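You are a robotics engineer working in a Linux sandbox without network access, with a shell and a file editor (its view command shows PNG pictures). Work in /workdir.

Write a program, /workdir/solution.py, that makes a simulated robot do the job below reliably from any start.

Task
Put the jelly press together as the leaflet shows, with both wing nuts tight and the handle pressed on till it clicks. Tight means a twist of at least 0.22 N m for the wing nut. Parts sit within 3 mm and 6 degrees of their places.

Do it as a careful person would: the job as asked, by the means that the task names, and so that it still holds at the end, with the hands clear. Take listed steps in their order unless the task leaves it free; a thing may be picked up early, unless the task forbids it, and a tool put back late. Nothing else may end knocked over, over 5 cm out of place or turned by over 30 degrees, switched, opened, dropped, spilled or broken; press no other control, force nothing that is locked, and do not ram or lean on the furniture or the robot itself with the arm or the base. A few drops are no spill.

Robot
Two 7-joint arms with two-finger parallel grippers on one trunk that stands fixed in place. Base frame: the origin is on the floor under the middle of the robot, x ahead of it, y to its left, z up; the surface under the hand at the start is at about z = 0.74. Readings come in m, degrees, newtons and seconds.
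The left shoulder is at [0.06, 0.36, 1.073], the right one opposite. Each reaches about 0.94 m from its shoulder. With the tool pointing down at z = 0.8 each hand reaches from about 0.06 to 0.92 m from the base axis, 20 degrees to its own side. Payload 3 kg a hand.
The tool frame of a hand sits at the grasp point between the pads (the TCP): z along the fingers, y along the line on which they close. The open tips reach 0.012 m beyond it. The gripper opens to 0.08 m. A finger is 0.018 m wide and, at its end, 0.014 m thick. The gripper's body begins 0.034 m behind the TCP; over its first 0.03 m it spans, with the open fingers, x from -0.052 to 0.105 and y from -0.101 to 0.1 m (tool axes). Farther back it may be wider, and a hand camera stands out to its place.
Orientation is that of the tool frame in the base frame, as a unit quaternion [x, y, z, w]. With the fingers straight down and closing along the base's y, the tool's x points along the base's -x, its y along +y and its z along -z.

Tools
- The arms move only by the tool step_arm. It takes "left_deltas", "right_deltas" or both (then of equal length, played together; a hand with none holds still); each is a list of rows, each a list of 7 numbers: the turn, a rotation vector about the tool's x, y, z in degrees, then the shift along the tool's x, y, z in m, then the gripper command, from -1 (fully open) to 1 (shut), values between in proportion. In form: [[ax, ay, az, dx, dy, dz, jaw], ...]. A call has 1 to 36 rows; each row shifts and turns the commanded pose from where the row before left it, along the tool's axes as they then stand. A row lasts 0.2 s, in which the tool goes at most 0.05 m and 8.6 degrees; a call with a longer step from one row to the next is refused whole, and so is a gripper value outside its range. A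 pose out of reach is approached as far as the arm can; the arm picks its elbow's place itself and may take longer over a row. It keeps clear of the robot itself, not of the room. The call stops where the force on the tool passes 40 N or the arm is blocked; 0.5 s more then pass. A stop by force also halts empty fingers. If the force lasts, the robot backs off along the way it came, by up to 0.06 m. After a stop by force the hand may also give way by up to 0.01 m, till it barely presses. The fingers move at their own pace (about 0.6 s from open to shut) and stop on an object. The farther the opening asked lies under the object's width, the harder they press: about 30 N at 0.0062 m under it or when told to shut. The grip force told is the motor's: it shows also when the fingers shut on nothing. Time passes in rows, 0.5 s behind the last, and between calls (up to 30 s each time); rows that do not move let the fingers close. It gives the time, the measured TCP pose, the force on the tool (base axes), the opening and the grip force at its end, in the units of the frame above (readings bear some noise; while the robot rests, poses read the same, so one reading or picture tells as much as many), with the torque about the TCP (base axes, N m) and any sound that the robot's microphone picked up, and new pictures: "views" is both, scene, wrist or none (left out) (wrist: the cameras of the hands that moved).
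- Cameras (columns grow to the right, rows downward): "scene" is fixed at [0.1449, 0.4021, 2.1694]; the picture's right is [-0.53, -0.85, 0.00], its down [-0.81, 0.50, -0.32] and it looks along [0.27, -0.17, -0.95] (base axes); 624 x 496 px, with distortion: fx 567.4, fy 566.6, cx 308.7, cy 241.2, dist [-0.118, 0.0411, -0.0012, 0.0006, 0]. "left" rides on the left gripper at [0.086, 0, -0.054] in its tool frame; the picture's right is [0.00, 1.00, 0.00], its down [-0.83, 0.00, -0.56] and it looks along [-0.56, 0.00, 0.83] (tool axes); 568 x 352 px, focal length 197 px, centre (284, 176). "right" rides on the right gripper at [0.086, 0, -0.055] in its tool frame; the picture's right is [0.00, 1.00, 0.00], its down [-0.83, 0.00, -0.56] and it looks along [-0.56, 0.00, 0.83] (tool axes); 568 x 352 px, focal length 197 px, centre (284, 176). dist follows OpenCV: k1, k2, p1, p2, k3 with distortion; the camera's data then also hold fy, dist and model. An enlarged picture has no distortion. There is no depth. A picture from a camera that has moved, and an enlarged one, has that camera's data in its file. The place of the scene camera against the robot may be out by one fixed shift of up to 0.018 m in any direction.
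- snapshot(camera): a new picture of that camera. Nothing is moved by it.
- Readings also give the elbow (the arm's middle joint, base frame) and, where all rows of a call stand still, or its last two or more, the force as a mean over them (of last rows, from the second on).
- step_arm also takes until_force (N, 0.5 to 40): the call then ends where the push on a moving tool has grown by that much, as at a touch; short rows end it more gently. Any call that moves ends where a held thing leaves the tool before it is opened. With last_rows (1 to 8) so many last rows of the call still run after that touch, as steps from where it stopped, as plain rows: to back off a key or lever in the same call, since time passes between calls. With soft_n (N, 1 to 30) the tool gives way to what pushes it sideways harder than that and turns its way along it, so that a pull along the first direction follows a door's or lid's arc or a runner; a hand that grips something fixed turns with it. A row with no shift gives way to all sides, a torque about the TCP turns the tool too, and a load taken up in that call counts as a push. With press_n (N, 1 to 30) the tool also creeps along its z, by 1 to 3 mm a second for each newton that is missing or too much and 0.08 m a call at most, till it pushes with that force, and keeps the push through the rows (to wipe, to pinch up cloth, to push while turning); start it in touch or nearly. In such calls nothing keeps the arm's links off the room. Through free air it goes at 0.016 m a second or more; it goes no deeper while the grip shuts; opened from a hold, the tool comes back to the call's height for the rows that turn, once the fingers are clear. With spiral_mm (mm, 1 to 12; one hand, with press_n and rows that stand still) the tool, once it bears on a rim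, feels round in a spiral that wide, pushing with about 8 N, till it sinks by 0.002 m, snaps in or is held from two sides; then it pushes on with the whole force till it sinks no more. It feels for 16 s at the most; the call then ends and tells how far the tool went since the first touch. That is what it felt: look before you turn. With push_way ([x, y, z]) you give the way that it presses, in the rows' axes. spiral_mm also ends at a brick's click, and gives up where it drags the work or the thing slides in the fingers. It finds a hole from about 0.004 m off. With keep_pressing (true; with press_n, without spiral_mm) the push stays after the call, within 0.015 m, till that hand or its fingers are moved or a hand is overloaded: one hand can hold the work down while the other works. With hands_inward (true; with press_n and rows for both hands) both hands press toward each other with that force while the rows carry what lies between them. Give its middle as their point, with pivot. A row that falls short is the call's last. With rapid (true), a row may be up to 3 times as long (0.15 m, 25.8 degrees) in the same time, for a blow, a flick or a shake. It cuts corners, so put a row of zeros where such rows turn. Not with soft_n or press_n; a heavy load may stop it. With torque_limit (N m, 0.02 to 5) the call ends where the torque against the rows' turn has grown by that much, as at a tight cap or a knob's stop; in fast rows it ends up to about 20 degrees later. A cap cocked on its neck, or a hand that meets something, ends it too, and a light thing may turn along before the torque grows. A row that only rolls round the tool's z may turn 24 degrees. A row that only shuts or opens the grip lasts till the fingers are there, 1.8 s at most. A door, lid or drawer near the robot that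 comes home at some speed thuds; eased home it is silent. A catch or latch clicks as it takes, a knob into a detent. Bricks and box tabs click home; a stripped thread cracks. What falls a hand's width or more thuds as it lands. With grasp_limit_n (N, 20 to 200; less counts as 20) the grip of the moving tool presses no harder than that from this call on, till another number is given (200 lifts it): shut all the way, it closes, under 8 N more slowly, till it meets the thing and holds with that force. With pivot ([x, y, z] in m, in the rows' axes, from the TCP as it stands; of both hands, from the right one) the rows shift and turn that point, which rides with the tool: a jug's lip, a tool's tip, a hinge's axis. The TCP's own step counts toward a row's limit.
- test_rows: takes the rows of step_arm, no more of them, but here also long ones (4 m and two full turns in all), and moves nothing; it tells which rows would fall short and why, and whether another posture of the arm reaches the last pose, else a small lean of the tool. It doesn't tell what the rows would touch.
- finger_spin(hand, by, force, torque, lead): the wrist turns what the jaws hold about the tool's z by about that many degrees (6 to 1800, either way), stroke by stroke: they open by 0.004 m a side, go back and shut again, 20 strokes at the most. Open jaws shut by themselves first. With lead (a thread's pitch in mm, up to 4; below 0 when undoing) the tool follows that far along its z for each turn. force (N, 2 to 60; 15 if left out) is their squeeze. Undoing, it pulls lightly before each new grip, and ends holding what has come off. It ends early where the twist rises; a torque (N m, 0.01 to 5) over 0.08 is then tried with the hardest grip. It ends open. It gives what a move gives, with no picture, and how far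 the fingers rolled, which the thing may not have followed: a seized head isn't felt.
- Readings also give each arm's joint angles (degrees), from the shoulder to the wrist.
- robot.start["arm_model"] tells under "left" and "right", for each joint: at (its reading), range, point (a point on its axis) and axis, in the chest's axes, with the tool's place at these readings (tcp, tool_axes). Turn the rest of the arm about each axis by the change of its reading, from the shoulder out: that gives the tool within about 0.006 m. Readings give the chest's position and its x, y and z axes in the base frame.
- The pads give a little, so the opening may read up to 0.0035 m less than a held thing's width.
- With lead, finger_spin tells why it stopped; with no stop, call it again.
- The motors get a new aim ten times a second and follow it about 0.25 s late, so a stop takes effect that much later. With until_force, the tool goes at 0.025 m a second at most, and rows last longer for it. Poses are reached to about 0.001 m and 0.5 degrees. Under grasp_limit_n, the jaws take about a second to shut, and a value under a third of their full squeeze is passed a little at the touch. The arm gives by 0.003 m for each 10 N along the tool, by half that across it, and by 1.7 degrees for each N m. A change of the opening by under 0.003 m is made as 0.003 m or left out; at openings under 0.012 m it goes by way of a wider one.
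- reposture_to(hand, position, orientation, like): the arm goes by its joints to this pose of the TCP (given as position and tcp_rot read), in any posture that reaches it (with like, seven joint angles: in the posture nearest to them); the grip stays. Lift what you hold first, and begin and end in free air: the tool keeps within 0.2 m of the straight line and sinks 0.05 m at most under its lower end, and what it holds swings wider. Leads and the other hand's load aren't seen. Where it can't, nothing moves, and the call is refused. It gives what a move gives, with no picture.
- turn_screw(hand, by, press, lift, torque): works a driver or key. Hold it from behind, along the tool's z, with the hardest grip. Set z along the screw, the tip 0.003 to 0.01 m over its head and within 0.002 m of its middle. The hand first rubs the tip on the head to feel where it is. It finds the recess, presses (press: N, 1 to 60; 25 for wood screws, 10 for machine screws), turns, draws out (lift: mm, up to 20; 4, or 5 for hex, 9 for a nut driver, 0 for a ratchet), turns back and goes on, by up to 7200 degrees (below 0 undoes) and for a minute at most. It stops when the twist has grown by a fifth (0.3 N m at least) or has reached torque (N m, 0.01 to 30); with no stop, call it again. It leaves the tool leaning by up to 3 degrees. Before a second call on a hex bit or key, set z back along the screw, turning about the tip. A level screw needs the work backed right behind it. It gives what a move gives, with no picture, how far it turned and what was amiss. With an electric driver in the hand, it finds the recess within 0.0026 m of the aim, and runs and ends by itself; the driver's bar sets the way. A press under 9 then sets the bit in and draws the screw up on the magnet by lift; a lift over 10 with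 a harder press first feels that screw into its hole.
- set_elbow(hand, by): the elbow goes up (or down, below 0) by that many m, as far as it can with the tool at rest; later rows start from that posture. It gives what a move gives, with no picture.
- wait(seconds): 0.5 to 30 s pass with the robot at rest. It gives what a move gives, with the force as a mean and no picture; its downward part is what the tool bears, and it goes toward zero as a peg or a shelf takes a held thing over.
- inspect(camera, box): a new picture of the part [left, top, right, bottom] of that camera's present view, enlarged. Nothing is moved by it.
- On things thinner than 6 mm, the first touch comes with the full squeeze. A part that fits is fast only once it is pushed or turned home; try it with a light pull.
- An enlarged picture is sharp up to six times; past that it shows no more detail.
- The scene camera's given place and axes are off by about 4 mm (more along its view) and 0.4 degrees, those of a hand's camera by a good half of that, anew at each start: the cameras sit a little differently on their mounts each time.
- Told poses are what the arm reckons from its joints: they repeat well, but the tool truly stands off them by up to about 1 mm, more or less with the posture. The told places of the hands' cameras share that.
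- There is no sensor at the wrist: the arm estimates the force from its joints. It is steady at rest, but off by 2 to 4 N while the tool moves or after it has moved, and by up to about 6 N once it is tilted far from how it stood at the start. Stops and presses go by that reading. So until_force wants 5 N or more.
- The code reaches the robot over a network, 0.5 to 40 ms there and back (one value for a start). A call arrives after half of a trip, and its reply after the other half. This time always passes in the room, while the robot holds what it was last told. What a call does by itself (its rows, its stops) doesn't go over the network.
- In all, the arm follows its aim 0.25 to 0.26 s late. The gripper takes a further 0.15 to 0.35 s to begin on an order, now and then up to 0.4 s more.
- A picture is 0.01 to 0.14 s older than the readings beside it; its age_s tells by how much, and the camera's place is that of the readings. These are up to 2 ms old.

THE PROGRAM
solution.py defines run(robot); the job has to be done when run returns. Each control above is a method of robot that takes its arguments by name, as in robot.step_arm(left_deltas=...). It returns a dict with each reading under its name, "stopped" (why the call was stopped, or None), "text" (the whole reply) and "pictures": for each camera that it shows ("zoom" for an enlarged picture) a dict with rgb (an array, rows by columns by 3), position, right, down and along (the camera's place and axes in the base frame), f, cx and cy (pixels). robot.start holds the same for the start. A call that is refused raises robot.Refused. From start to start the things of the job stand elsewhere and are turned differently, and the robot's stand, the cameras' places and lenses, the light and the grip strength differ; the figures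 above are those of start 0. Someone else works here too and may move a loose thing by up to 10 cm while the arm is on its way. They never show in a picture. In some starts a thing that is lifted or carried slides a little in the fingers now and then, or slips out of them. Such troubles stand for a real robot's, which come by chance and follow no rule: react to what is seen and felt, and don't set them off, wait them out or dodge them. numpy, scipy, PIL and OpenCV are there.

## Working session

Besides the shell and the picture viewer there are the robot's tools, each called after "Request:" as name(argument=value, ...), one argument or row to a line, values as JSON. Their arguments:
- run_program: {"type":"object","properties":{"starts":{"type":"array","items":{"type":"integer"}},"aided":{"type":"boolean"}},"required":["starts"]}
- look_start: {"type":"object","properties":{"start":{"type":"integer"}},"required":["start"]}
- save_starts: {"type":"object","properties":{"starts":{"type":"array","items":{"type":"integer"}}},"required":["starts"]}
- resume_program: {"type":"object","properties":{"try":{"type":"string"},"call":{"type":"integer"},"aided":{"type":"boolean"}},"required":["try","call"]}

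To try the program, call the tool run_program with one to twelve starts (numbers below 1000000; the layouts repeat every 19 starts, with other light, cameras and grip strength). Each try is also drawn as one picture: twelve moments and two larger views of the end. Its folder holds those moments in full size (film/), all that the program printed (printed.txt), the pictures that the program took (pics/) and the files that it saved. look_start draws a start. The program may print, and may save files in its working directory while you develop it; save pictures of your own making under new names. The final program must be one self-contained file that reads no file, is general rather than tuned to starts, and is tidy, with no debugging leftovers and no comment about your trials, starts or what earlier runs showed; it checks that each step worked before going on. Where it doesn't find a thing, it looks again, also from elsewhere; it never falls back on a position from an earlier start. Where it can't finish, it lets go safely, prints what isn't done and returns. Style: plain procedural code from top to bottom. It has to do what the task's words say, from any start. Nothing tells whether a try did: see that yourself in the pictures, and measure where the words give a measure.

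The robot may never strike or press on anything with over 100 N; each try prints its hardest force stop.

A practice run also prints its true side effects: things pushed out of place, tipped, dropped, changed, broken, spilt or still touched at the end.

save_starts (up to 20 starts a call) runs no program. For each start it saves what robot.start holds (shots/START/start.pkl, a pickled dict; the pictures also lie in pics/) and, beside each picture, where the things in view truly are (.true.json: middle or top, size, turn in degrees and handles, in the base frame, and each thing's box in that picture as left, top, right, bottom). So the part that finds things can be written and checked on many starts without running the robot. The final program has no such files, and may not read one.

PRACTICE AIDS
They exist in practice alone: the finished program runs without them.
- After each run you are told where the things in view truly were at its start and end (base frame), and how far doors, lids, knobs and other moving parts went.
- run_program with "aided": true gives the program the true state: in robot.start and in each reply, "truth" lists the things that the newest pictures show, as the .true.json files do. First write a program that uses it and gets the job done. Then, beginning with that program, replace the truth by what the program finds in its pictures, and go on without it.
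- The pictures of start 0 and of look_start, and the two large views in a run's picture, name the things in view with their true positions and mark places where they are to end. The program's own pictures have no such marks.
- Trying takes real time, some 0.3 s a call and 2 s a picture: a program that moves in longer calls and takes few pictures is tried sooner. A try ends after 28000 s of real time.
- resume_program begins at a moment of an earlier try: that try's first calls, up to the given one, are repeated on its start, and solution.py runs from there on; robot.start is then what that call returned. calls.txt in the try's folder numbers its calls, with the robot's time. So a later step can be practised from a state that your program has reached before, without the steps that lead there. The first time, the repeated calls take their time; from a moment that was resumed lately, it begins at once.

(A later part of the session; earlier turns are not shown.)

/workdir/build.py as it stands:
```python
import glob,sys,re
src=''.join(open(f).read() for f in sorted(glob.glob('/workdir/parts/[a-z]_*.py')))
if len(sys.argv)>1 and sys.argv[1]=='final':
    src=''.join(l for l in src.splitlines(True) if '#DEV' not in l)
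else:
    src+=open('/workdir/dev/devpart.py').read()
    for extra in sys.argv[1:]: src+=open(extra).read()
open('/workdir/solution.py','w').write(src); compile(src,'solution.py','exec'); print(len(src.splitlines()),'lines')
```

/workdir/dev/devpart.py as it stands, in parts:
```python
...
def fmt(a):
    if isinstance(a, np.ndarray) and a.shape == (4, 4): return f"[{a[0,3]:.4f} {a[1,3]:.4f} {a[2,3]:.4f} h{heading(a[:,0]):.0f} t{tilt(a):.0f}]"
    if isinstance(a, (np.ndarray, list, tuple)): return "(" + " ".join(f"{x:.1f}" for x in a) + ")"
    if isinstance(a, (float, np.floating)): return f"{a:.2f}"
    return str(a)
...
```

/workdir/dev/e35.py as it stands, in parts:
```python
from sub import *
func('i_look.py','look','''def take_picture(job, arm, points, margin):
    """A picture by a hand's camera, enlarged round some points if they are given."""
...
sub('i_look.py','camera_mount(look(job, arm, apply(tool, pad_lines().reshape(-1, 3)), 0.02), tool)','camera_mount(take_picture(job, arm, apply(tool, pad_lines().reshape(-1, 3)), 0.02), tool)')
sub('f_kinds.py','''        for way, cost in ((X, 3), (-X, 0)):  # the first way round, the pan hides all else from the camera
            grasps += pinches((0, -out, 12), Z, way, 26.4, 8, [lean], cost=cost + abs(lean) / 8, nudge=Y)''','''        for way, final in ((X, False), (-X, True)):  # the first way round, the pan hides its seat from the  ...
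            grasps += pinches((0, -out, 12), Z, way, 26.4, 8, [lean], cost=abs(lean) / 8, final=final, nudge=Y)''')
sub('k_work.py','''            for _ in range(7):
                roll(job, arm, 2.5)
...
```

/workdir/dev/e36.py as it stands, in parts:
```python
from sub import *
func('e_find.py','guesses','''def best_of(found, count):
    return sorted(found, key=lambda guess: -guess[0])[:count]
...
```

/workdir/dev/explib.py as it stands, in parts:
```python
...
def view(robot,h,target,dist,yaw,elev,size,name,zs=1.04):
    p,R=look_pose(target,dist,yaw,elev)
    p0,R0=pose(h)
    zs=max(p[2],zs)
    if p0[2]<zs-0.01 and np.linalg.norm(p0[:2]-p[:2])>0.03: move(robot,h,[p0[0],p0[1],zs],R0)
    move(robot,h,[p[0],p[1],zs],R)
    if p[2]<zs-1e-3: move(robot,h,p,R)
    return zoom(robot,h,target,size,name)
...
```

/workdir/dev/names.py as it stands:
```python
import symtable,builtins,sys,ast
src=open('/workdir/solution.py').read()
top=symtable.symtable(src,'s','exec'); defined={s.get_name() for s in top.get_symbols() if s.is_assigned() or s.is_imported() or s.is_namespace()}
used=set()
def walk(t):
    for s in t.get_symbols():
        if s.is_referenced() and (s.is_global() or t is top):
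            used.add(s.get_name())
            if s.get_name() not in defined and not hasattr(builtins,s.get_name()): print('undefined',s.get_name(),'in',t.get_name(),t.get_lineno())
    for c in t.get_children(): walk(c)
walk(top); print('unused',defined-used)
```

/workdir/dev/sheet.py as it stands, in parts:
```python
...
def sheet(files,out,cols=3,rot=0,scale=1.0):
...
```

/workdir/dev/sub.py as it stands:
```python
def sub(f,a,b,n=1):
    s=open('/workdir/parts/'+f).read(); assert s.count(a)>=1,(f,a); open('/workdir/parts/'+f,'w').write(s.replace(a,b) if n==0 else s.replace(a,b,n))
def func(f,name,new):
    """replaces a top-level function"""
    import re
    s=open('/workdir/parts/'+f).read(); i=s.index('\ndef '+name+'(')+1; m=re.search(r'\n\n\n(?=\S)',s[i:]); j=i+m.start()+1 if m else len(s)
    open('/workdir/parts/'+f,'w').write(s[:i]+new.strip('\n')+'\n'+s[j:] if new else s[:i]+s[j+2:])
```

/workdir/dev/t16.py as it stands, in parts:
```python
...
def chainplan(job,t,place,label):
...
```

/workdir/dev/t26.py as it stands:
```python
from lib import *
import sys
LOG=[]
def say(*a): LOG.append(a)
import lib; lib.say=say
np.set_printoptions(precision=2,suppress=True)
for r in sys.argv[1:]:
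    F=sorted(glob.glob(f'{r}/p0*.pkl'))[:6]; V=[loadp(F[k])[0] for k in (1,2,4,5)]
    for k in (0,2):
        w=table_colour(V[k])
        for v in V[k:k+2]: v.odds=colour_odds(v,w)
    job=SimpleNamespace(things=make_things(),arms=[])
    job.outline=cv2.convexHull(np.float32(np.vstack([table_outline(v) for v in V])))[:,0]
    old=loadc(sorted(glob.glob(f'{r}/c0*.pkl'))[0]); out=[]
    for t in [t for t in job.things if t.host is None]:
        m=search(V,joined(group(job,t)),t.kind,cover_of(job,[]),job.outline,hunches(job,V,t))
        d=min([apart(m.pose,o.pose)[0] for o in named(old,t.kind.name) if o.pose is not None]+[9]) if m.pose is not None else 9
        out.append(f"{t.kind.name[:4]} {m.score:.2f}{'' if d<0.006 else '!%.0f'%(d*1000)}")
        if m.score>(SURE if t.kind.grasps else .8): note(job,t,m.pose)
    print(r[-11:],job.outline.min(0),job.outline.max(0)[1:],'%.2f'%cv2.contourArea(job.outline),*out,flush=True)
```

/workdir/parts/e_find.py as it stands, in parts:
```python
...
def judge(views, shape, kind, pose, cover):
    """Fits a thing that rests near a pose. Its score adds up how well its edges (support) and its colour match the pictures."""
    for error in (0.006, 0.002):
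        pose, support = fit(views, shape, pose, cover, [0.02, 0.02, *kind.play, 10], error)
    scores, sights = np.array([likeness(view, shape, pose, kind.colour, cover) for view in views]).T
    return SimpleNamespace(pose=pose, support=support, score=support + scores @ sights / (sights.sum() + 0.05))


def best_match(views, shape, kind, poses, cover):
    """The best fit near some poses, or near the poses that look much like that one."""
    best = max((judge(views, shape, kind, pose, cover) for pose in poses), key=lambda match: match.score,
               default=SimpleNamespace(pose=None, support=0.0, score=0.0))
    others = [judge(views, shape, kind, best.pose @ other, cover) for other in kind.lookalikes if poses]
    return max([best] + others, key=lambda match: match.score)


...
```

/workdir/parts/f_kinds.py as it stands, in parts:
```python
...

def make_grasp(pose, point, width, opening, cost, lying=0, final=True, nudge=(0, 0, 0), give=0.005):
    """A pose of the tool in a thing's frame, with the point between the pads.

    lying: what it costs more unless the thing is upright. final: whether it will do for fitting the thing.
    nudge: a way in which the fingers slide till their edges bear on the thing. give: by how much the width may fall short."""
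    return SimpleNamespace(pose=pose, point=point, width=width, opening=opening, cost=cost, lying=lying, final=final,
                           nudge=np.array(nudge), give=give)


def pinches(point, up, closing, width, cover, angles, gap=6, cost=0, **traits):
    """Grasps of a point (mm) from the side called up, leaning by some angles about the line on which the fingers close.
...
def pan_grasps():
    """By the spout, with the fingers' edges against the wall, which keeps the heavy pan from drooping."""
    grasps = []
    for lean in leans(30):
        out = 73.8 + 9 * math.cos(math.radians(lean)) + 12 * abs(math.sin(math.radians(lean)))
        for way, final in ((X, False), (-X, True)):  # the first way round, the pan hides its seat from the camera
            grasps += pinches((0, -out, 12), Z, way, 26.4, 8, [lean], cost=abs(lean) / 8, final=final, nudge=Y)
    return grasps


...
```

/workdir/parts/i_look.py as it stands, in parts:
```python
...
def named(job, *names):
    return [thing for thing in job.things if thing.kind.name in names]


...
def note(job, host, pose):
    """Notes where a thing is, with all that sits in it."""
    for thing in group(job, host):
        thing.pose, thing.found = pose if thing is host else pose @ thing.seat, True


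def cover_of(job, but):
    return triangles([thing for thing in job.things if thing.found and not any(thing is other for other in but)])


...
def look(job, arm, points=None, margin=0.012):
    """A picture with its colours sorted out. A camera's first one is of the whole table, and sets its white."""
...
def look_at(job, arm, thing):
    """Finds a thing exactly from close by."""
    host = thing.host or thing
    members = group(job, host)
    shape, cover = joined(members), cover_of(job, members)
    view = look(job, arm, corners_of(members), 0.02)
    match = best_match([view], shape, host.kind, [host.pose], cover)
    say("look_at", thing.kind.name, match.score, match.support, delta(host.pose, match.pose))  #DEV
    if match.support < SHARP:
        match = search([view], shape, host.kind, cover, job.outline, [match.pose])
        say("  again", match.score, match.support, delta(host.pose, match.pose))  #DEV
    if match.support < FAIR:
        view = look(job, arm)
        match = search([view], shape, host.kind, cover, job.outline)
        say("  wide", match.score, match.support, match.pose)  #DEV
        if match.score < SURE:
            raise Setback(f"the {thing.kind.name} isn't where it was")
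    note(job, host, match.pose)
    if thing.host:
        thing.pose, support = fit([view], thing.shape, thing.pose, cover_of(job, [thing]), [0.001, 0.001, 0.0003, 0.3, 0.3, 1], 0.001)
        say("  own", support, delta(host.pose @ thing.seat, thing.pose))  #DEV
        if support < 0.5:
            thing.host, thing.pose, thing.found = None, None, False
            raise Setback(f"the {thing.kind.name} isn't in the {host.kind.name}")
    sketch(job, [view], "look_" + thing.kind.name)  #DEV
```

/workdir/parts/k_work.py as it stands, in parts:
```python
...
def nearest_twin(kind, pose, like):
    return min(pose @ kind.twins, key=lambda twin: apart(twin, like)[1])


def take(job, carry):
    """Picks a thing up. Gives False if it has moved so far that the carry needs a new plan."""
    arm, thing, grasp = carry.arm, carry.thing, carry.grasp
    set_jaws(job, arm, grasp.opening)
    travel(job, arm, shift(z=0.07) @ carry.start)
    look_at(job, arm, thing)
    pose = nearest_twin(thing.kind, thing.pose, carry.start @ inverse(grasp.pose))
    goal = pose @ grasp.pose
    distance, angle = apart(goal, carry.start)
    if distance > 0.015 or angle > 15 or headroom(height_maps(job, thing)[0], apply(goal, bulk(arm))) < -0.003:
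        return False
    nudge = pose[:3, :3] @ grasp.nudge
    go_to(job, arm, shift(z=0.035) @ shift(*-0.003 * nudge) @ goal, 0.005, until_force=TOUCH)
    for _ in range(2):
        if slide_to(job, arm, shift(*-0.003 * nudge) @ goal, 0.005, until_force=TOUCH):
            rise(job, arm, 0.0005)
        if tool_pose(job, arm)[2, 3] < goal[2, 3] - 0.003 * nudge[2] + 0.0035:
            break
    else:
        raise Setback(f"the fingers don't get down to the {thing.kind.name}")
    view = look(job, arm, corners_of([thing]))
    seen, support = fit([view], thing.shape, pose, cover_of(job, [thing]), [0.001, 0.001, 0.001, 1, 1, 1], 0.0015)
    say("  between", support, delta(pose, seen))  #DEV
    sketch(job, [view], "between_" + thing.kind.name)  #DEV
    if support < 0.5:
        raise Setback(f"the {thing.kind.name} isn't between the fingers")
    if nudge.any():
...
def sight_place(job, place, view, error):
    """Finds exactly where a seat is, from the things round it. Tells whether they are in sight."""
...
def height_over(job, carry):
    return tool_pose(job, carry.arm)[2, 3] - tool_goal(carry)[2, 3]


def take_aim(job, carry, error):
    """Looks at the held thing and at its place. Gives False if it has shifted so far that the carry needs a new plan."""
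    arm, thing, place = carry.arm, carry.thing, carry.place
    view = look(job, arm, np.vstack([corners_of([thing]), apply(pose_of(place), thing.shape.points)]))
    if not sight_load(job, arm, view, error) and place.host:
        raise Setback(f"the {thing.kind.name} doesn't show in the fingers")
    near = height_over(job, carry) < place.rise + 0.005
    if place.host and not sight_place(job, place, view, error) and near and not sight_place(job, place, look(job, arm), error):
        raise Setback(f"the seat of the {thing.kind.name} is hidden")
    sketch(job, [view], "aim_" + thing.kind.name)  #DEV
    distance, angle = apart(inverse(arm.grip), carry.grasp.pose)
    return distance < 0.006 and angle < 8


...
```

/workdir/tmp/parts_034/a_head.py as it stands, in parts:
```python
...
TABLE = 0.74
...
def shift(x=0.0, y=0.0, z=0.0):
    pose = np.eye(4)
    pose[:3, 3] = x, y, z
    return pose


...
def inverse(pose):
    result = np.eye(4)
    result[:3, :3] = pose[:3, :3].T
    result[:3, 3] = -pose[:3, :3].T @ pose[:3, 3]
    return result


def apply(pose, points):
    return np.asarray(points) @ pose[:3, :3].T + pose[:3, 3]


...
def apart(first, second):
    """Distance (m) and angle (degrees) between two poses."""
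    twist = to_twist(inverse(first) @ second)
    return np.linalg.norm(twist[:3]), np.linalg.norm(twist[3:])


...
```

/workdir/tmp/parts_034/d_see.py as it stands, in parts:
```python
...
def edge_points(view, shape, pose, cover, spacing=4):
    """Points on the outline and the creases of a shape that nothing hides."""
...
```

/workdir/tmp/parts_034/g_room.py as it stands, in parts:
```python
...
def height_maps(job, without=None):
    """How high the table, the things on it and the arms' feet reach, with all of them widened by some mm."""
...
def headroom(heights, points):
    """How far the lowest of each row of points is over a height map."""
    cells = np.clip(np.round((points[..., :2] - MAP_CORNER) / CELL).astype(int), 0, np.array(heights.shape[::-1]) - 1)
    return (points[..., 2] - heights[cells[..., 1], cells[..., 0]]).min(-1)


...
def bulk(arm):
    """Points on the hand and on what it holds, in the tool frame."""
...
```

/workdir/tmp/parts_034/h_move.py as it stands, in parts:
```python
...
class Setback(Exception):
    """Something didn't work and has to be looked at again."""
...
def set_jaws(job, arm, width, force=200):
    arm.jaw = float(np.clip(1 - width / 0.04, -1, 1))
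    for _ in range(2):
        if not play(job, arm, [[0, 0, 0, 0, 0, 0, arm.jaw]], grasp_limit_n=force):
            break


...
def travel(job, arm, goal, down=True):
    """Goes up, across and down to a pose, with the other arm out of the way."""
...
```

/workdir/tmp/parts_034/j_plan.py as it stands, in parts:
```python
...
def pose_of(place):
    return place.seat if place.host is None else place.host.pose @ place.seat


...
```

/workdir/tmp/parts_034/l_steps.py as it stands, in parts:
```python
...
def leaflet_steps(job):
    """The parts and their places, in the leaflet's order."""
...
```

```bash
cd /workdir/dev; cat > e37.py <<'E'
from sub import *
# pan: blind grasp
sub('f_kinds.py','''def make_grasp(pose, point, width, opening, cost, lying=0, final=True, nudge=(0, 0, 0), give=0.005):''',
'''def make_grasp(pose, point, width, opening, cost, lying=0, final=True, blind=False, nudge=(0, 0, 0), give=0.005):''')
sub('f_kinds.py','''    nudge: a way in which the fingers slide till their edges bear on the thing. give: by how much the width may fall short."""
    return SimpleNamespace(pose=pose, point=point, width=width, opening=opening, cost=cost, lying=lying, final=final,
                           nudge=np.array(nudge), give=give)''',
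'''    blind: whether the thing then hides its seat from the camera. give: by how much the width may fall short.
    nudge: a way in which the fingers slide till their edges bear on the thing."""
    return SimpleNamespace(pose=pose, point=point, width=width, opening=opening, cost=cost, lying=lying, final=final,
                           blind=blind, nudge=np.array(nudge), give=give)''')
sub('f_kinds.py','''        for way, final in ((X, False), (-X, True)):  # the first way round, the pan hides its seat from the camera
            grasps += pinches((0, -out, 12), Z, way, 26.4, 8, [lean], cost=abs(lean) / 8, final=final, nudge=Y)''',
'''        for way, blind in ((X, True), (-X, False)):
            grasps += pinches((0, -out, 12), Z, way, 26.4, 8, [lean], cost=abs(lean) / 8 + 4 * blind, blind=blind, nudge=Y)''')
sub('k_work.py','''    set_jaws(job, arm, grasp.opening)
    travel(job, arm, shift(z=0.07) @ carry.start)
    look_at(job, arm, thing)
    pose = nearest_twin(thing.kind, thing.pose, carry.start @ inverse(grasp.pose))
    goal = pose @ grasp.pose
    distance, angle = apart(goal, carry.start)
    if distance > 0.015 or angle > 15 or headroom(height_maps(job, thing)[0], apply(goal, bulk(arm))) < -0.003:
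        return False
''','''    set_jaws(job, arm, grasp.opening)
    if grasp.blind and carry.place.host:
        travel(job, arm, shift(z=0.05) @ pose_of(carry.place) @ carry.twin @ grasp.pose)
        if not sight_place(job, carry.place, look(job, arm), 0.004):
            raise Setback(f"the seat of the {thing.kind.name} is hidden")
    travel(job, arm, shift(z=0.07) @ carry.start)
    look_at(job, arm, thing)
    pose = nearest_twin(thing.kind, thing.pose, carry.start @ inverse(grasp.pose))
    goal = pose @ grasp.pose
    distance, angle = apart(goal, carry.start)
    if distance > 0.015 or angle > 15:
        return False
    if headroom(height_maps(job, thing)[0], apply(goal, bulk(arm))) < -0.003:
        job.failures.append(job.goal)
        return False
''')
sub('k_work.py','''    near = height_over(job, carry) < place.rise + 0.005
    if place.host and not sight_place(job, place, view, error) and near and not sight_place(job, place, look(job, arm), error):
        raise Setback(f"the seat of the {thing.kind.name} is hidden")
''','''    if place.host and not sight_place(job, place, view, error) and height_over(job, carry) < place.rise + 0.005:
        if not sight_place(job, place, look(job, arm), error) and not arm.grasp.blind:
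            raise Setback(f"the seat of the {thing.kind.name} is hidden")
''')
# lookalikes
sub('e_find.py','''    return SimpleNamespace(pose=pose, support=support, score=support + scores @ sights / (sights.sum() + 0.05))''',
'''    return SimpleNamespace(pose=pose, support=support, score=support + scores @ sights / (sights.sum() + 0.05),
                           edges=1 + sum(len(edge_points(view, shape, pose, cover)[0]) for view in views))''')
sub('e_find.py','''    """The best fit near some poses, or near the poses that look much like that one."""
    best = max((judge(views, shape, kind, pose, cover) for pose in poses), key=lambda match: match.score,
               default=SimpleNamespace(pose=None, support=0.0, score=0.0))
    others = [judge(views, shape, kind, best.pose @ other, cover) for other in kind.lookalikes if poses]
    return max([best] + others, key=lambda match: match.score)''',
'''    """The best fit near some poses, or near the poses that look much like that one. Of these, more matched edges count too."""
    if not poses:
        return SimpleNamespace(pose=None, support=0.0, score=0.0)
    best = max((judge(views, shape, kind, pose, cover) for pose in poses), key=lambda match: match.score)
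    others = [judge(views, shape, kind, best.pose @ other, cover) for other in kind.lookalikes]
    return max([best] + others, key=lambda match: match.score + (match.edges / best.edges - 1) * (match.support - 0.45))''')
# grounded
sub('i_look.py','''    note(job, host, match.pose)
    if thing.host:
        thing.pose, support''','''    ray, sunk = view.eye - match.pose[:3, 3], TABLE - 0.001 - apply(match.pose, shape.points)[:, 2].min()
    note(job, host, shift(*ray / ray[2] * max(0, sunk)) @ match.pose)  # one picture tells little of the depth
    if thing.host:
        thing.pose, support''')
E
python e37.py; cd ..; python build.py; python dev/names.py; cd dev; cat > t32.py <<'E'
from lib import *
import re,sys
for r in sys.argv[1:]:
    L=open(f'{r}/log.txt').read().splitlines()
    for l in L:
        m=re.match(r'\s*(\d+) look_at (pan)',l)
        if not m: continue
        v,job=loadp(f'{r}/p{int(m[1]):04d}.pkl')
        t,=named(job,'pan'); cover=cover_of(job,[t])
        best=judge([v],t.shape,t.kind,t.pose,cover)
        M=[best]+[judge([v],t.shape,t.kind,best.pose@o,cover) for o in t.kind.lookalikes]
        s=np.array([x.score+(x.edges/best.edges-1)*(x.support-0.45) for x in M]); s0=np.array([x.score for x in M])
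        print(r[-12:],m[1],fmt(t.pose),'new',s.argmax(),'%.3f'%(np.sort(s)[-1]-np.sort(s)[-2]),'old',s0.argmax(),'%.3f'%(np.sort(s0)[-1]-np.sort(s0)[-2]),[x.edges for x in M],' '.join('%.2f'%x.support for x in M),flush=True)
E
python t32.py ../runs/035_start* ../runs/034_start*; grep -n "pan" ../runs/035_start104/log.txt | head -20
```

```text
1790 lines
unused {'run'}
035_start101 51 [0.5907 0.3386 0.7405 h-106 t0] new 0 0.149 old 0 0.106 [953, 971, 916, 848, 874, 854, 921, 974] 0.89 0.74 0.80 0.86 0.84 0.86 0.80 0.74
035_start104 51 [0.6533 0.3220 0.7372 h-89 t0] new 2 0.023 old 3 0.001 [1207, 1216, 1246, 1150, 1150, 1149, 1247, 1217] 0.92 0.87 0.86 0.92 0.92 0.92 0.85 0.87
035_start104 57 [0.6563 0.3227 0.7400 h46 t0] new 3 0.012 old 3 0.037 [1367, 1367, 1343, 1299, 1368, 1375, 1329, 1353] 0.90 0.90 0.92 0.95 0.90 0.96 0.93 0.91
035_start104 62 [0.6556 0.3229 0.7403 h-179 t0] new 4 0.001 old 3 0.003 [961, 985, 923, 865, 881, 855, 931, 979] 0.84 0.82 0.97 0.95 0.94 0.96 0.89 0.82
035_start104 68 [0.6558 0.3231 0.7405 h-44 t0] new 7 0.057 old 7 0.046 [1538, 1494, 1479, 1472, 1510, 1450, 1454, 1495] 0.80 0.83 0.83 0.84 0.82 0.85 0.85 0.86
035_start104 74 [0.6557 0.3231 0.7403 h-89 t0] new 2 0.030 old 3 0.002 [1192, 1199, 1232, 1133, 1136, 1137, 1240, 1199] 0.93 0.88 0.87 0.92 0.92 0.92 0.84 0.87
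035_start104 80 [0.6563 0.3227 0.7401 h46 t0] new 3 0.006 old 3 0.033 [1359, 1361, 1341, 1296, 1364, 1368, 1325, 1347] 0.90 0.90 0.92 0.95 0.90 0.96 0.93 0.91
035_start104 85 [0.6559 0.3226 0.7399 h-179 t0] new 3 0.004 old 3 0.005 [963, 991, 934, 868, 883, 858, 935, 990] 0.82 0.81 0.96 0.95 0.93 0.95 0.88 0.81
035_start105 50 [0.5544 0.3135 0.7394 h-173 t0] new 0 0.134 old 0 0.098 [977, 993, 935, 864, 887, 871, 931, 986] 0.88 0.73 0.79 0.86 0.84 0.85 0.79 0.74
035_start106 53 [0.7594 0.4161 0.7393 h86 t0] new 0 0.178 old 0 0.135 [983, 1007, 956, 876, 908, 877, 951, 1005] 0.87 0.73 0.79 0.85 0.82 0.85 0.78 0.73
035_start109 48 [0.4932 0.5295 0.7390 h-40 t0] new 0 0.191 old 0 0.128 [657, 671, 588, 574, 567, 565, 603, 673] 0.95 0.76 0.86 0.91 0.90 0.91 0.86 0.76
035_start111 50 [0.6748 0.2904 0.7399 h-90 t0] new 0 0.157 old 0 0.115 [1011, 1031, 975, 897, 928, 898, 969, 1028] 0.85 0.70 0.76 0.83 0.79 0.83 0.76 0.71
035_start112 51 [0.5802 0.2221 0.7410 h-99 t0] new 0 0.138 old 0 0.101 [970, 991, 934, 869, 895, 862, 942, 990] 0.81 0.66 0.73 0.77 0.76 0.78 0.72 0.67
035_start113 50 [0.5305 0.2665 0.7401 h109 t0] new 0 0.143 old 0 0.100 [943, 974, 914, 840, 866, 858, 896, 968] 0.88 0.75 0.80 0.87 0.85 0.85 0.82 0.73
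/035_start95 51 [0.7624 0.4054 0.7399 h-173 t0] new 0 0.134 old 0 0.099 [965, 972, 932, 862, 885, 871, 933, 983] 0.88 0.74 0.79 0.86 0.85 0.86 0.81 0.74
/035_start98 51 [0.6830 0.2350 0.7393 h-90 t0] new 0 0.131 old 0 0.086 [981, 993, 940, 866, 890, 866, 937, 990] 0.84 0.71 0.77 0.84 0.81 0.83 0.77 0.72
/035_start99 51 [0.6977 0.3393 0.7401 h155 t0] new 0 0.172 old 0 0.137 [940, 957, 903, 835, 861, 838, 900, 955] 0.81 0.67 0.71 0.79 0.76 0.78 0.72 0.66
s/034_start0 52 [0.7610 0.4080 0.7398 h-174 t0] new 0 0.149 old 0 0.108 [958, 978, 931, 851, 887, 863, 927, 973] 0.89 0.73 0.77 0.86 0.84 0.85 0.81 0.73
s/034_start1 50 [0.7150 0.2586 0.7400 h155 t0] new 0 0.146 old 0 0.112 [952, 972, 919, 851, 870, 851, 922, 967] 0.80 0.66 0.73 0.77 0.76 0.78 0.73 0.67
/034_start12 52 [0.5316 0.4047 0.7412 h84 t0] new 0 0.175 old 0 0.138 [994, 1014, 952, 890, 908, 883, 958, 1006] 0.92 0.77 0.83 0.89 0.88 0.89 0.83 0.77
/034_start13 49 [0.5635 0.3223 0.7404 h166 t0] new 0 0.145 old 0 0.111 [922, 942, 894, 823, 845, 835, 882, 940] 0.84 0.69 0.75 0.82 0.79 0.81 0.76 0.69
/034_start16 76 [0.6722 0.2907 0.7410 h-90 t0] new 0 0.149 old 0 0.108 [941, 965, 907, 856, 864, 842, 920, 969] 0.86 0.70 0.77 0.83 0.80 0.84 0.76 0.71
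/034_start16 103 [0.6926 0.3444 0.7408 h-68 t0] new 5 0.000 old 5 0.004 [976, 993, 919, 879, 888, 861, 946, 988] 0.55 0.51 0.56 0.59 0.57 0.60 0.54 0.51
/034_start16 108 [0.6944 0.3430 0.7403 h-84 t0] new 0 0.151 old 0 0.109 [985, 1001, 953, 875, 896, 874, 950, 1000] 0.85 0.70 0.74 0.81 0.79 0.82 0.74 0.70
/034_start17 51 [0.5790 0.2259 0.7404 h-100 t0] new 0 0.128 old 0 0.091 [977, 995, 945, 875, 906, 870, 949, 998] 0.82 0.68 0.74 0.81 0.78 0.80 0.73 0.69
s/034_start2 49 [0.5441 0.4769 0.7398 h-14 t0] new 0 0.128 old 0 0.076 [947, 960, 911, 836, 864, 851, 902, 961] 0.90 0.78 0.81 0.89 0.85 0.86 0.82 0.75
s/034_start5 51 [0.7001 0.4335 0.7402 h-88 t0] new 0 0.129 old 0 0.094 [979, 1001, 945, 876, 904, 879, 948, 1000] 0.81 0.68 0.73 0.78 0.76 0.78 0.72 0.68
s/034_start7 50 [0.6740 0.4337 0.7399 h-66 t0] new 0 0.152 old 0 0.116 [962, 981, 936, 859, 879, 868, 918, 973] 0.86 0.70 0.76 0.83 0.80 0.82 0.77 0.71
s/034_start8 50 [0.5666 0.3236 0.7390 h176 t0] new 0 0.139 old 0 0.095 [960, 982, 931, 855, 887, 863, 926, 987] 0.91 0.75 0.82 0.88 0.86 0.88 0.82 0.75
s/034_start9 50 [0.6561 0.3250 0.7387 h-89 t0] new 0 0.065 old 0 0.044 [1177, 1189, 1219, 1125, 1125, 1124, 1226, 1187] 0.94 0.88 0.87 0.93 0.93 0.93 0.85 0.88
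s/034_start9 88 [0.8380 0.5180 0.7400 h-60 t0] new 0 0.147 old 0 0.110 [951, 969, 916, 860, 869, 852, 921, 970] 0.86 0.72 0.77 0.83 0.82 0.82 0.77 0.71
6:  19 search pan 1.49 0.97 [0.6540 0.3226 0.7387 h-89 t0]
32:  46 PLAN pan 8.86 left 26.40 0.00 False [0.5705 0.3206 0.7566 h1 t180]
33:  51 look_at pan 1.23 0.92 (-0.7 3.0 2.7 0.1 -0.2 134.6)
34:  51 PLAN pan 19.94 left 3.13 5.98 False [0.7047 0.2750 0.7709 h-134 t150]
35:  57 look_at pan 1.33 0.95 (-0.4 0.6 0.4 -0.1 -0.2 135.2)
36:  57 PLAN pan 0.82 left 26.40 0.00 True [0.6545 0.4057 0.7564 h91 t180]
37:  62 look_at pan 1.52 0.95 (-0.2 -0.2 0.2 0.2 0.0 134.8)
38:  62 PLAN pan 23.32 left 3.24 5.68 False [0.6065 0.2728 0.7714 h136 t150]
39:  68 look_at pan 1.40 0.86 (-0.1 -0.1 -0.1 -0.1 0.0 -45.0)
40:  68 PLAN pan 8.88 left 26.40 0.00 False [0.5729 0.3221 0.7562 h1 t180]
41:  74 look_at pan 1.23 0.92 (0.4 0.6 -0.3 0.0 -0.2 134.9)
42:  74 PLAN pan 19.94 left 3.13 5.98 False [0.7047 0.2750 0.7711 h-134 t150]
43:  80 look_at pan 1.34 0.95 (-0.3 0.2 -0.1 0.0 -0.2 135.1)
44:  80 PLAN pan 0.84 left 26.40 0.00 True [0.6548 0.4054 0.7564 h91 t180]
45:  85 look_at pan 1.52 0.95 (-0.0 -0.3 -0.2 0.1 -0.1 134.9)
46:  85 SETBACK no hand can bring the pan to its place
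47: 100 SETBACK no hand can bring the pan to its place
48: 114 SETBACK no hand can bring the pan to its place
49: 128 SETBACK no hand can bring the pan to its place
50: 142 SETBACK no hand can bring the pan to its place
```

```bash
cd /workdir/dev; cat > t33.py <<'E'
from lib import *
ims=[]
for r,c in (('035_start104',51),('035_start104',62),('034_start9',50)):
    v,job=loadp(f'../runs/{r}/p{c:04d}.pkl')
    t,=named(job,'pan'); cover=cover_of(job,[t])
    best=judge([v],t.shape,t.kind,t.pose,cover)
    M=[best]+[judge([v],t.shape,t.kind,best.pose@o,cover) for o in t.kind.lookalikes]
    print([f'{x.score-x.support:.2f}' for x in M])
    ims+=[draw(v,[(t.shape,best.pose)]),oddsim(v)]
sheet(ims,2)
E
python t33.py
```

```text
['0.27', '0.25', '0.36', '0.31', '0.31', '0.31', '0.35', '0.32']
['0.51', '0.47', '0.46', '0.57', '0.57', '0.56', '0.52', '0.50']
['0.75', '0.70', '0.69', '0.71', '0.71', '0.71', '0.69', '0.71']
```

View /workdir/tmp/s.png

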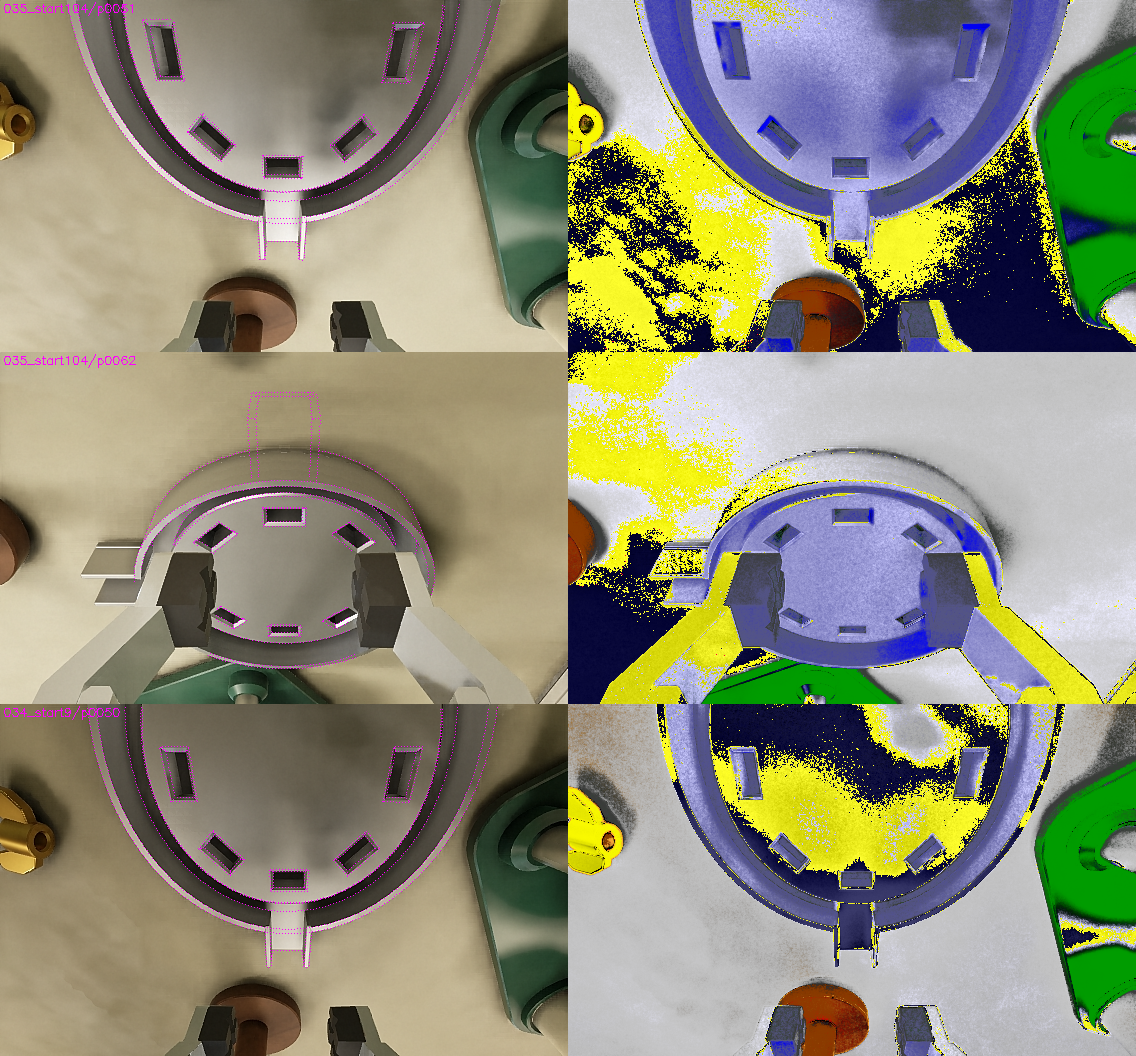

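```bash
cd /workdir/dev; cat > e38.py <<'E'
from sub import *
sub('e_find.py','''    """The best fit near some poses, or near the poses that look much like that one. Of these, more matched edges count too."""''',
'''    """The best fit near some poses. Between it and the poses that look much like it, the edges that match decide."""''')
sub('e_find.py','''key=lambda match: match.score + (match.edges / best.edges - 1) * (match.support - 0.45))''','''key=lambda match: match.edges * (match.support - 0.45))''')
sub('e_find.py','''edges=1 + sum(''','''edges=sum(''')
E
python e38.py; sed -i 's/s=np.array(\[x.score+(x.edges\/best.edges-1)\*(x.support-0.45) for x in M\])/s=np.array([x.edges\/best.edges*(x.support-0.45) for x in M])/' t32.py; python t32.py ../runs/035_start104 ../runs/034_start9 ../runs/034_start16 | cut -c1-100; (python t26.py ../runs/034_start* > ../tmp/o1.txt &  python t26.py ../runs/035_start* > ../tmp/o2.txt; wait); cat ../tmp/o1.txt ../tmp/o2.txt
```

```text
035_start104 51 [0.6533 0.3220 0.7372 h-89 t0] new 0 0.019 old 3 0.001 [1206, 1215, 1245, 1149, 1149
035_start104 57 [0.6563 0.3227 0.7400 h46 t0] new 5 0.036 old 3 0.037 [1366, 1366, 1342, 1298, 1367,
035_start104 62 [0.6556 0.3229 0.7403 h-179 t0] new 2 0.046 old 3 0.003 [960, 984, 922, 864, 880, 85
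035_start104 68 [0.6558 0.3231 0.7405 h-44 t0] new 7 0.025 old 7 0.046 [1537, 1493, 1478, 1471, 1509
035_start104 74 [0.6557 0.3231 0.7403 h-89 t0] new 0 0.024 old 3 0.002 [1191, 1198, 1231, 1132, 1135
035_start104 80 [0.6563 0.3227 0.7401 h46 t0] new 5 0.039 old 3 0.033 [1358, 1360, 1340, 1295, 1363,
035_start104 85 [0.6559 0.3226 0.7399 h-179 t0] new 2 0.043 old 3 0.005 [962, 990, 933, 867, 882, 85
s/034_start9 50 [0.6561 0.3250 0.7387 h-89 t0] new 0 0.024 old 0 0.044 [1176, 1188, 1218, 1124, 1124
s/034_start9 88 [0.8380 0.5180 0.7400 h-60 t0] new 0 0.069 old 0 0.110 [950, 968, 915, 859, 868, 851
/034_start16 76 [0.6722 0.2907 0.7410 h-90 t0] new 0 0.059 old 0 0.108 [940, 964, 906, 855, 863, 841
/034_start16 103 [0.6926 0.3444 0.7408 h-68 t0] new 5 0.004 old 5 0.004 [975, 992, 918, 878, 887, 86
/034_start16 108 [0.6944 0.3430 0.7403 h-84 t0] new 0 0.071 old 0 0.109 [984, 1000, 952, 874, 895, 8
Still running in the background as job /tmp/bash_jobs.1000/8d635bbd5709 (pid 8286).
```

```bash
cd /workdir; cat tmp/o1.txt tmp/o2.txt | cut -c1-12,44-; nproc; cat dev/t16.py | head -40
```

```text
/034_start0 1.70 leaf 1.19 rack 1.63 pan 1.47 beam 1.56 rest 1.48 ram 1.71 hoop 1.43 cup 1.38 hand 1.66 nut 1.42 nut 1.20
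/034_start1 .67 leaf 1.15 rack 1.60 pan 1.53 beam 1.60 rest 1.53 ram 1.65 hoop 1.42 cup 1.39 hand 1.59 nut 1.18!10 nut 1.25!17
034_start12 1.73 leaf 1.25 rack 1.55 pan 1.51 beam 1.39 rest 1.56 ram 1.57 hoop 1.33 cup 1.39 hand 1.55 nut 1.47 nut 1.46
034_start13 .75 leaf 1.23 rack 1.68 pan 1.61 beam 1.72 rest 1.77 ram 1.67 hoop 1.45 cup 1.38 hand 1.69 nut 1.34!19 nut 1.39
034_start16 1.73 leaf 1.15 rack 1.57 pan 1.62 beam 1.61 rest 1.06 ram 1.70 hoop 1.46 cup 1.34 hand 1.67 nut 1.39!8 nut 1.34
034_start17 1.79 leaf 1.21 rack 1.59 pan 1.66 beam 1.71 rest 1.70 ram 1.68 hoop 1.55 cup 1.55 hand 1.76 nut 1.48 nut 1.45!7
/034_start2 1.75 leaf 1.30 rack 1.60 pan 1.67 beam 1.60 rest 1.70 ram 1.75 hoop 1.55 cup 1.58 hand 1.74 nut 1.51 nut 1.42
/034_start3 .77 leaf 1.17 rack 1.69 pan 1.65!9000 beam 1.74 rest 1.69 ram 1.70!9000 hoop 1.58 cup 1.58!9000 hand 1.79 nut 1.49!608 nut 1.46
/034_start5 1.73 leaf 1.24 rack 1.61 pan 1.47 beam 1.73 rest 1.67 ram 1.71 hoop 1.56 cup 1.27 hand 1.69 nut 1.35!14 nut 1.39
/034_start7 1.72 leaf 1.27 rack 1.69 pan 1.62 beam 1.71 rest 1.74 ram 1.65 hoop 1.52 cup 1.58 hand 1.73 nut 1.52 nut 1.35
/034_start8 1.75 leaf 1.22 rack 1.71 pan 1.62 beam 1.64 rest 1.73 ram 1.75 hoop 1.51 cup 1.35 hand 1.73 nut 1.52 nut 1.43
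/034_start9 1.77 leaf 1.12 rack 1.69 pan 1.37 beam 1.73 rest 1.64 ram 1.71 hoop 1.43 cup 1.51 hand 1.62 nut 1.50 nut 1.49
35_start101 .72 leaf 1.24 rack 1.58 pan 1.61 beam 1.50 rest 1.57 ram 1.72 hoop 1.49 cup 1.56 hand 1.71 nut 1.36 nut 1.33
35_start104 .79 leaf 1.10 rack 1.73 pan 1.49 beam 1.75 rest 1.70 ram 1.71 hoop 1.44 cup 1.48 hand 1.71 nut 1.49 nut 1.49
35_start105 1.76 leaf 1.26 rack 1.62 pan 1.62 beam 1.69 rest 1.68 ram 1.67 hoop 1.49 cup 1.59 hand 1.74 nut 1.51 nut 1.39
35_start106 .74 leaf 1.21 rack 1.65 pan 1.52 beam 1.67 rest 1.76 ram 1.70 hoop 1.50 cup 1.35 hand 1.72 nut 1.46 nut 1.45!10
35_start109 .79 leaf 1.21 rack 1.60 pan 1.63 beam 1.62 rest 1.68 ram 1.73 hoop 1.57 cup 1.68 hand 1.77 nut 1.43 nut 1.43
35_start110 1.68 leaf 1.18 rack 1.66 pan 1.57 beam 1.66 rest 1.71 ram 1.58 hoop 1.40 cup 1.25 hand 1.67 nut 1.30 nut 1.23!13
35_start111 1.77 leaf 1.23 rack 1.62 pan 1.61 beam 1.64 rest 1.24 ram 1.77 hoop 1.51 cup 1.43 hand 1.74 nut 1.38!7 nut 1.25
35_start112 .76 leaf 1.23 rack 1.54 pan 1.64 beam 1.64 rest 1.59 ram 1.69 hoop 1.45 cup 1.56 hand 1.70 nut 1.46 nut 1.39!7
35_start113 .72 leaf 1.16 rack 1.66 pan 1.55 beam 1.61 rest 1.61 ram 1.64 hoop 1.45 cup 0.47!79 hand 1.71 nut 1.33!9 nut 1.32
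035_start95 1.71 leaf 1.20 rack 1.65 pan 1.54 beam 1.62 rest 1.49 ram 1.73 hoop 1.53 cup 1.52 hand 1.67 nut 1.44 nut 1.34
035_start98 .77 leaf 1.20 rack 1.69 pan 1.63 beam 1.75 rest 1.72 ram 1.68 hoop 1.48 cup 1.57 hand 1.75 nut 1.50 nut 1.48
035_start99 1.71 leaf 1.20 rack 1.68 pan 1.56 beam 1.64 rest 1.69 ram 1.68 hoop 1.47 cup 1.37 hand 1.64 nut 1.34 nut 1.33
2
from lib import *
def say(*a): pass
def chainplan(job,t,place,label):
    print('==',label,t.kind.name,fmt(t.pose))
    for _ in range(4):
        t0=time.time(); c=plan(job,t,place)
        if c.cost==np.inf: print('   NO PLAN'); return
        g=c.grasp; arm=c.arm; goal=pose_of(c.place)@c.twin@g.pose
        print(f'   cost {c.cost:.1f} {arm.side} w{g.width*1e3:.0f} open{g.opening*1e3:.0f} gc{g.cost:.1f} from {fmt(c.start)} to {fmt(goal)} thing {fmt(pose_of(c.place)@c.twin)} {time.time()-t0:.0f}s')
        for pose,name in ((arm.park,'park'),(c.start,'start')):
            q=solve(arm,pose[None])[0][0]; job.now[arm.side+'_joint angles']=q; job.now[arm.side+'_position']=pose[:3,3]; job.now[arm.side+'_tcp_rot']=Rotation.from_matrix(pose[:3,:3]).as_quat()
            try:
                if name=='park': arm.jaw=1-g.opening/.04; route(job,arm,shift(z=.07)@c.start)
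                else:
                    arm.load,arm.grip,arm.jaw=t,inverse(g.pose),1; route(job,arm,shift(z=c.place.rise)@goal)
            except Setback as e: print('     ',name,e)
            arm.load=None
        if c.place is place: return
        t.pose=pose_of(c.place); t.host,t.seat=c.place.host,c.place.seat
if __name__=='__main__':
    job=at_call('028_start3',479); chainplan(job,named(job,'nut')[1],leaflet_steps(job)[14][1],'3')
    job=layout(17); build_up(job,13); chainplan(job,max(named(job,'nut'),key=lambda t:t.pose[0,3]),leaflet_steps(job)[14][1],'17')
    job=layout(6); build_up(job,15); chainplan(job,named(job,'handle')[0],leaflet_steps(job)[15][1],'6')
    for k in (0,1):
        job=at_call('028_start7',358); chainplan(job,named(job,'nut')[k],leaflet_steps(job)[13][1],'7')
        job=at_call('028_start5',341); chainplan(job,named(job,'nut')[k],leaflet_steps(job)[13][1],'5')
    for lie in (shift(z=.009)@turn(x=90)@turn(z=18),shift(z=.0143)@turn(x=124)):
        job=at_call('028_start7',358); t=named(job,'nut')[0]; t.pose=shift(.48,.37,.74)@turn(z=-30)@lie; chainplan(job,t,leaflet_steps(job)[13][1],'odd')
```

```bash
cd /workdir/dev; grep -n "cup" ../runs/035_start113/log.txt | head -6; cat > t34.py <<'E'
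from t16 import *
import sys
for s in map(int,sys.argv[1:]):
    job=layout(s); build_up(job,1)
    chainplan(job,named(job,'pan')[0],leaflet_steps(job)[1][1],f'L{s}')
E
python t34.py $(seq 0 18) | grep -v "^==" | cut -c1-150; cd ..; python build.py; python dev/names.py
```

```text
12:  19 search cup 0.47 0.38 [0.7278 0.1469 0.7669 h96 t90]
19:  22 PLAN cup 0.75 left 54.00 0.00 True [0.8003 0.1636 0.7780 h167 t180]
20:  29 look_at cup 1.74 0.93 (0.5 -0.5 -0.4 -0.1 -0.1 0.9)
22:  33 gripped cup 54.00 53.00 (-0.2 -0.1 0.6 0.2 0.1 0.2)
   cost 0.8 left w26 open38 gc0.0 from [0.7519 0.4889 0.7565 h96 t180] to [0.6821 0.1588 0.8202 h-179 t180] thing [0.7649 0.1605 0.8043 h-89 t0] 0s
   cost 1.1 left w26 open38 gc0.0 from [0.7923 0.2876 0.7561 h21 t180] to [0.6069 0.0001 0.8197 h180 t180] thing [0.6897 -0.0001 0.8038 h-90 t0] 0s
   cost 4.0 left w26 open38 gc0.0 from [0.5247 0.3975 0.7561 h-104 t180] to [0.6027 0.1363 0.8198 h-89 t180] thing [0.6017 0.2191 0.8038 h1 t0] 0s
   cost 1.2 left w26 open38 gc0.0 from [0.6020 0.2337 0.7562 h180 t180] to [0.5667 0.0012 0.8199 h178 t180] thing [0.6494 -0.0023 0.8039 h-92 t0] 0s
   cost 0.9 left w26 open38 gc0.0 from [0.7300 0.4111 0.7563 h65 t180] to [0.5188 0.0784 0.8198 h-178 t180] thing [0.6016 0.0810 0.8038 h-88 t0] 0s
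   cost 1.2 left w26 open38 gc0.0 from [0.6171 0.4310 0.7562 h-178 t180] to [0.5170 0.1388 0.8196 h-174 t180] thing [0.5993 0.1478 0.8037 h-84 t0] 0s
   cost 2.0 left w26 open38 gc0.0 from [0.5178 0.3640 0.7561 h163 t180] to [0.5274 0.0928 0.8193 h175 t180] thing [0.6099 0.0854 0.8034 h-95 t0] 0s
   cost 1.5 left w26 open38 gc0.0 from [0.5985 0.4005 0.7561 h-156 t180] to [0.5762 0.1332 0.8200 h-4 t180] thing [0.4936 0.1385 0.8038 h86 t0] 0s
   cost 2.0 left w26 open38 gc0.0 from [0.5720 0.4062 0.7560 h86 t180] to [0.6117 0.0880 0.8195 h14 t180] thing [0.5313 0.0681 0.8034 h104 t0] 0s
   cost 11.7 left w26 open38 gc4.0 from [0.5726 0.3234 0.7561 h1 t180] to [0.5479 0.1115 0.8185 h-0 t180] thing [0.6307 0.1113 0.8026 h-90 t0] 0s
   cost 2.1 left w26 open38 gc0.0 from [0.5424 0.3974 0.7560 h97 t180] to [0.4961 0.0439 0.8178 h-170 t180] thing [0.5777 0.0583 0.8018 h-80 t0] 0s
   cost 2.0 left w26 open38 gc0.0 from [0.8402 0.4109 0.7560 h-4 t180] to [0.5716 0.2122 0.8190 h91 t180] thing [0.5731 0.1294 0.8030 h-179 t0] 0s
   cost 1.5 left w26 open38 gc0.0 from [0.6141 0.3957 0.7569 h-6 t180] to [0.5858 0.1954 0.8211 h95 t180] thing [0.5931 0.1130 0.8052 h-175 t0] 0s
   cost 1.6 left w26 open38 gc0.0 from [0.5851 0.4020 0.7564 h75 t180] to [0.5437 0.0867 0.8197 h178 t180] thing [0.6264 0.0837 0.8038 h-92 t0] 0s
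   cost 6.5 left w26 open38 gc2.0 from [0.4371 0.4623 0.7580 h-130 t165] to [0.4820 0.1293 0.8222 h86 t165] thing [0.4756 0.0439 0.8044 h176 t0] 0s
   cost 8.9 left w26 open38 gc4.0 from [0.6824 0.3257 0.7560 h-95 t180] to [0.5605 -0.0508 0.8193 h95 t180] thing [0.5532 0.0317 0.8034 h5 t0] 0s
   cost 1.4 left w26 open38 gc0.0 from [0.5893 0.2915 0.7571 h180 t180] to [0.4645 0.0202 0.8213 h-159 t180] thing [0.5418 0.0498 0.8052 h-69 t0] 0s
   cost 1.2 right w26 open38 gc0.0 from [0.4975 0.2397 0.7565 h171 t180] to [0.4679 0.0030 0.8197 h-179 t180] thing [0.5507 0.0040 0.8037 h-89 t0] 0s
   cost 1.6 left w26 open38 gc0.0 from [0.6093 0.2961 0.7560 h19 t180] to [0.6331 0.0476 0.8191 h87 t180] thing [0.6286 -0.0351 0.8031 h177 t0] 0s
1790 lines
unused {'run'}
```

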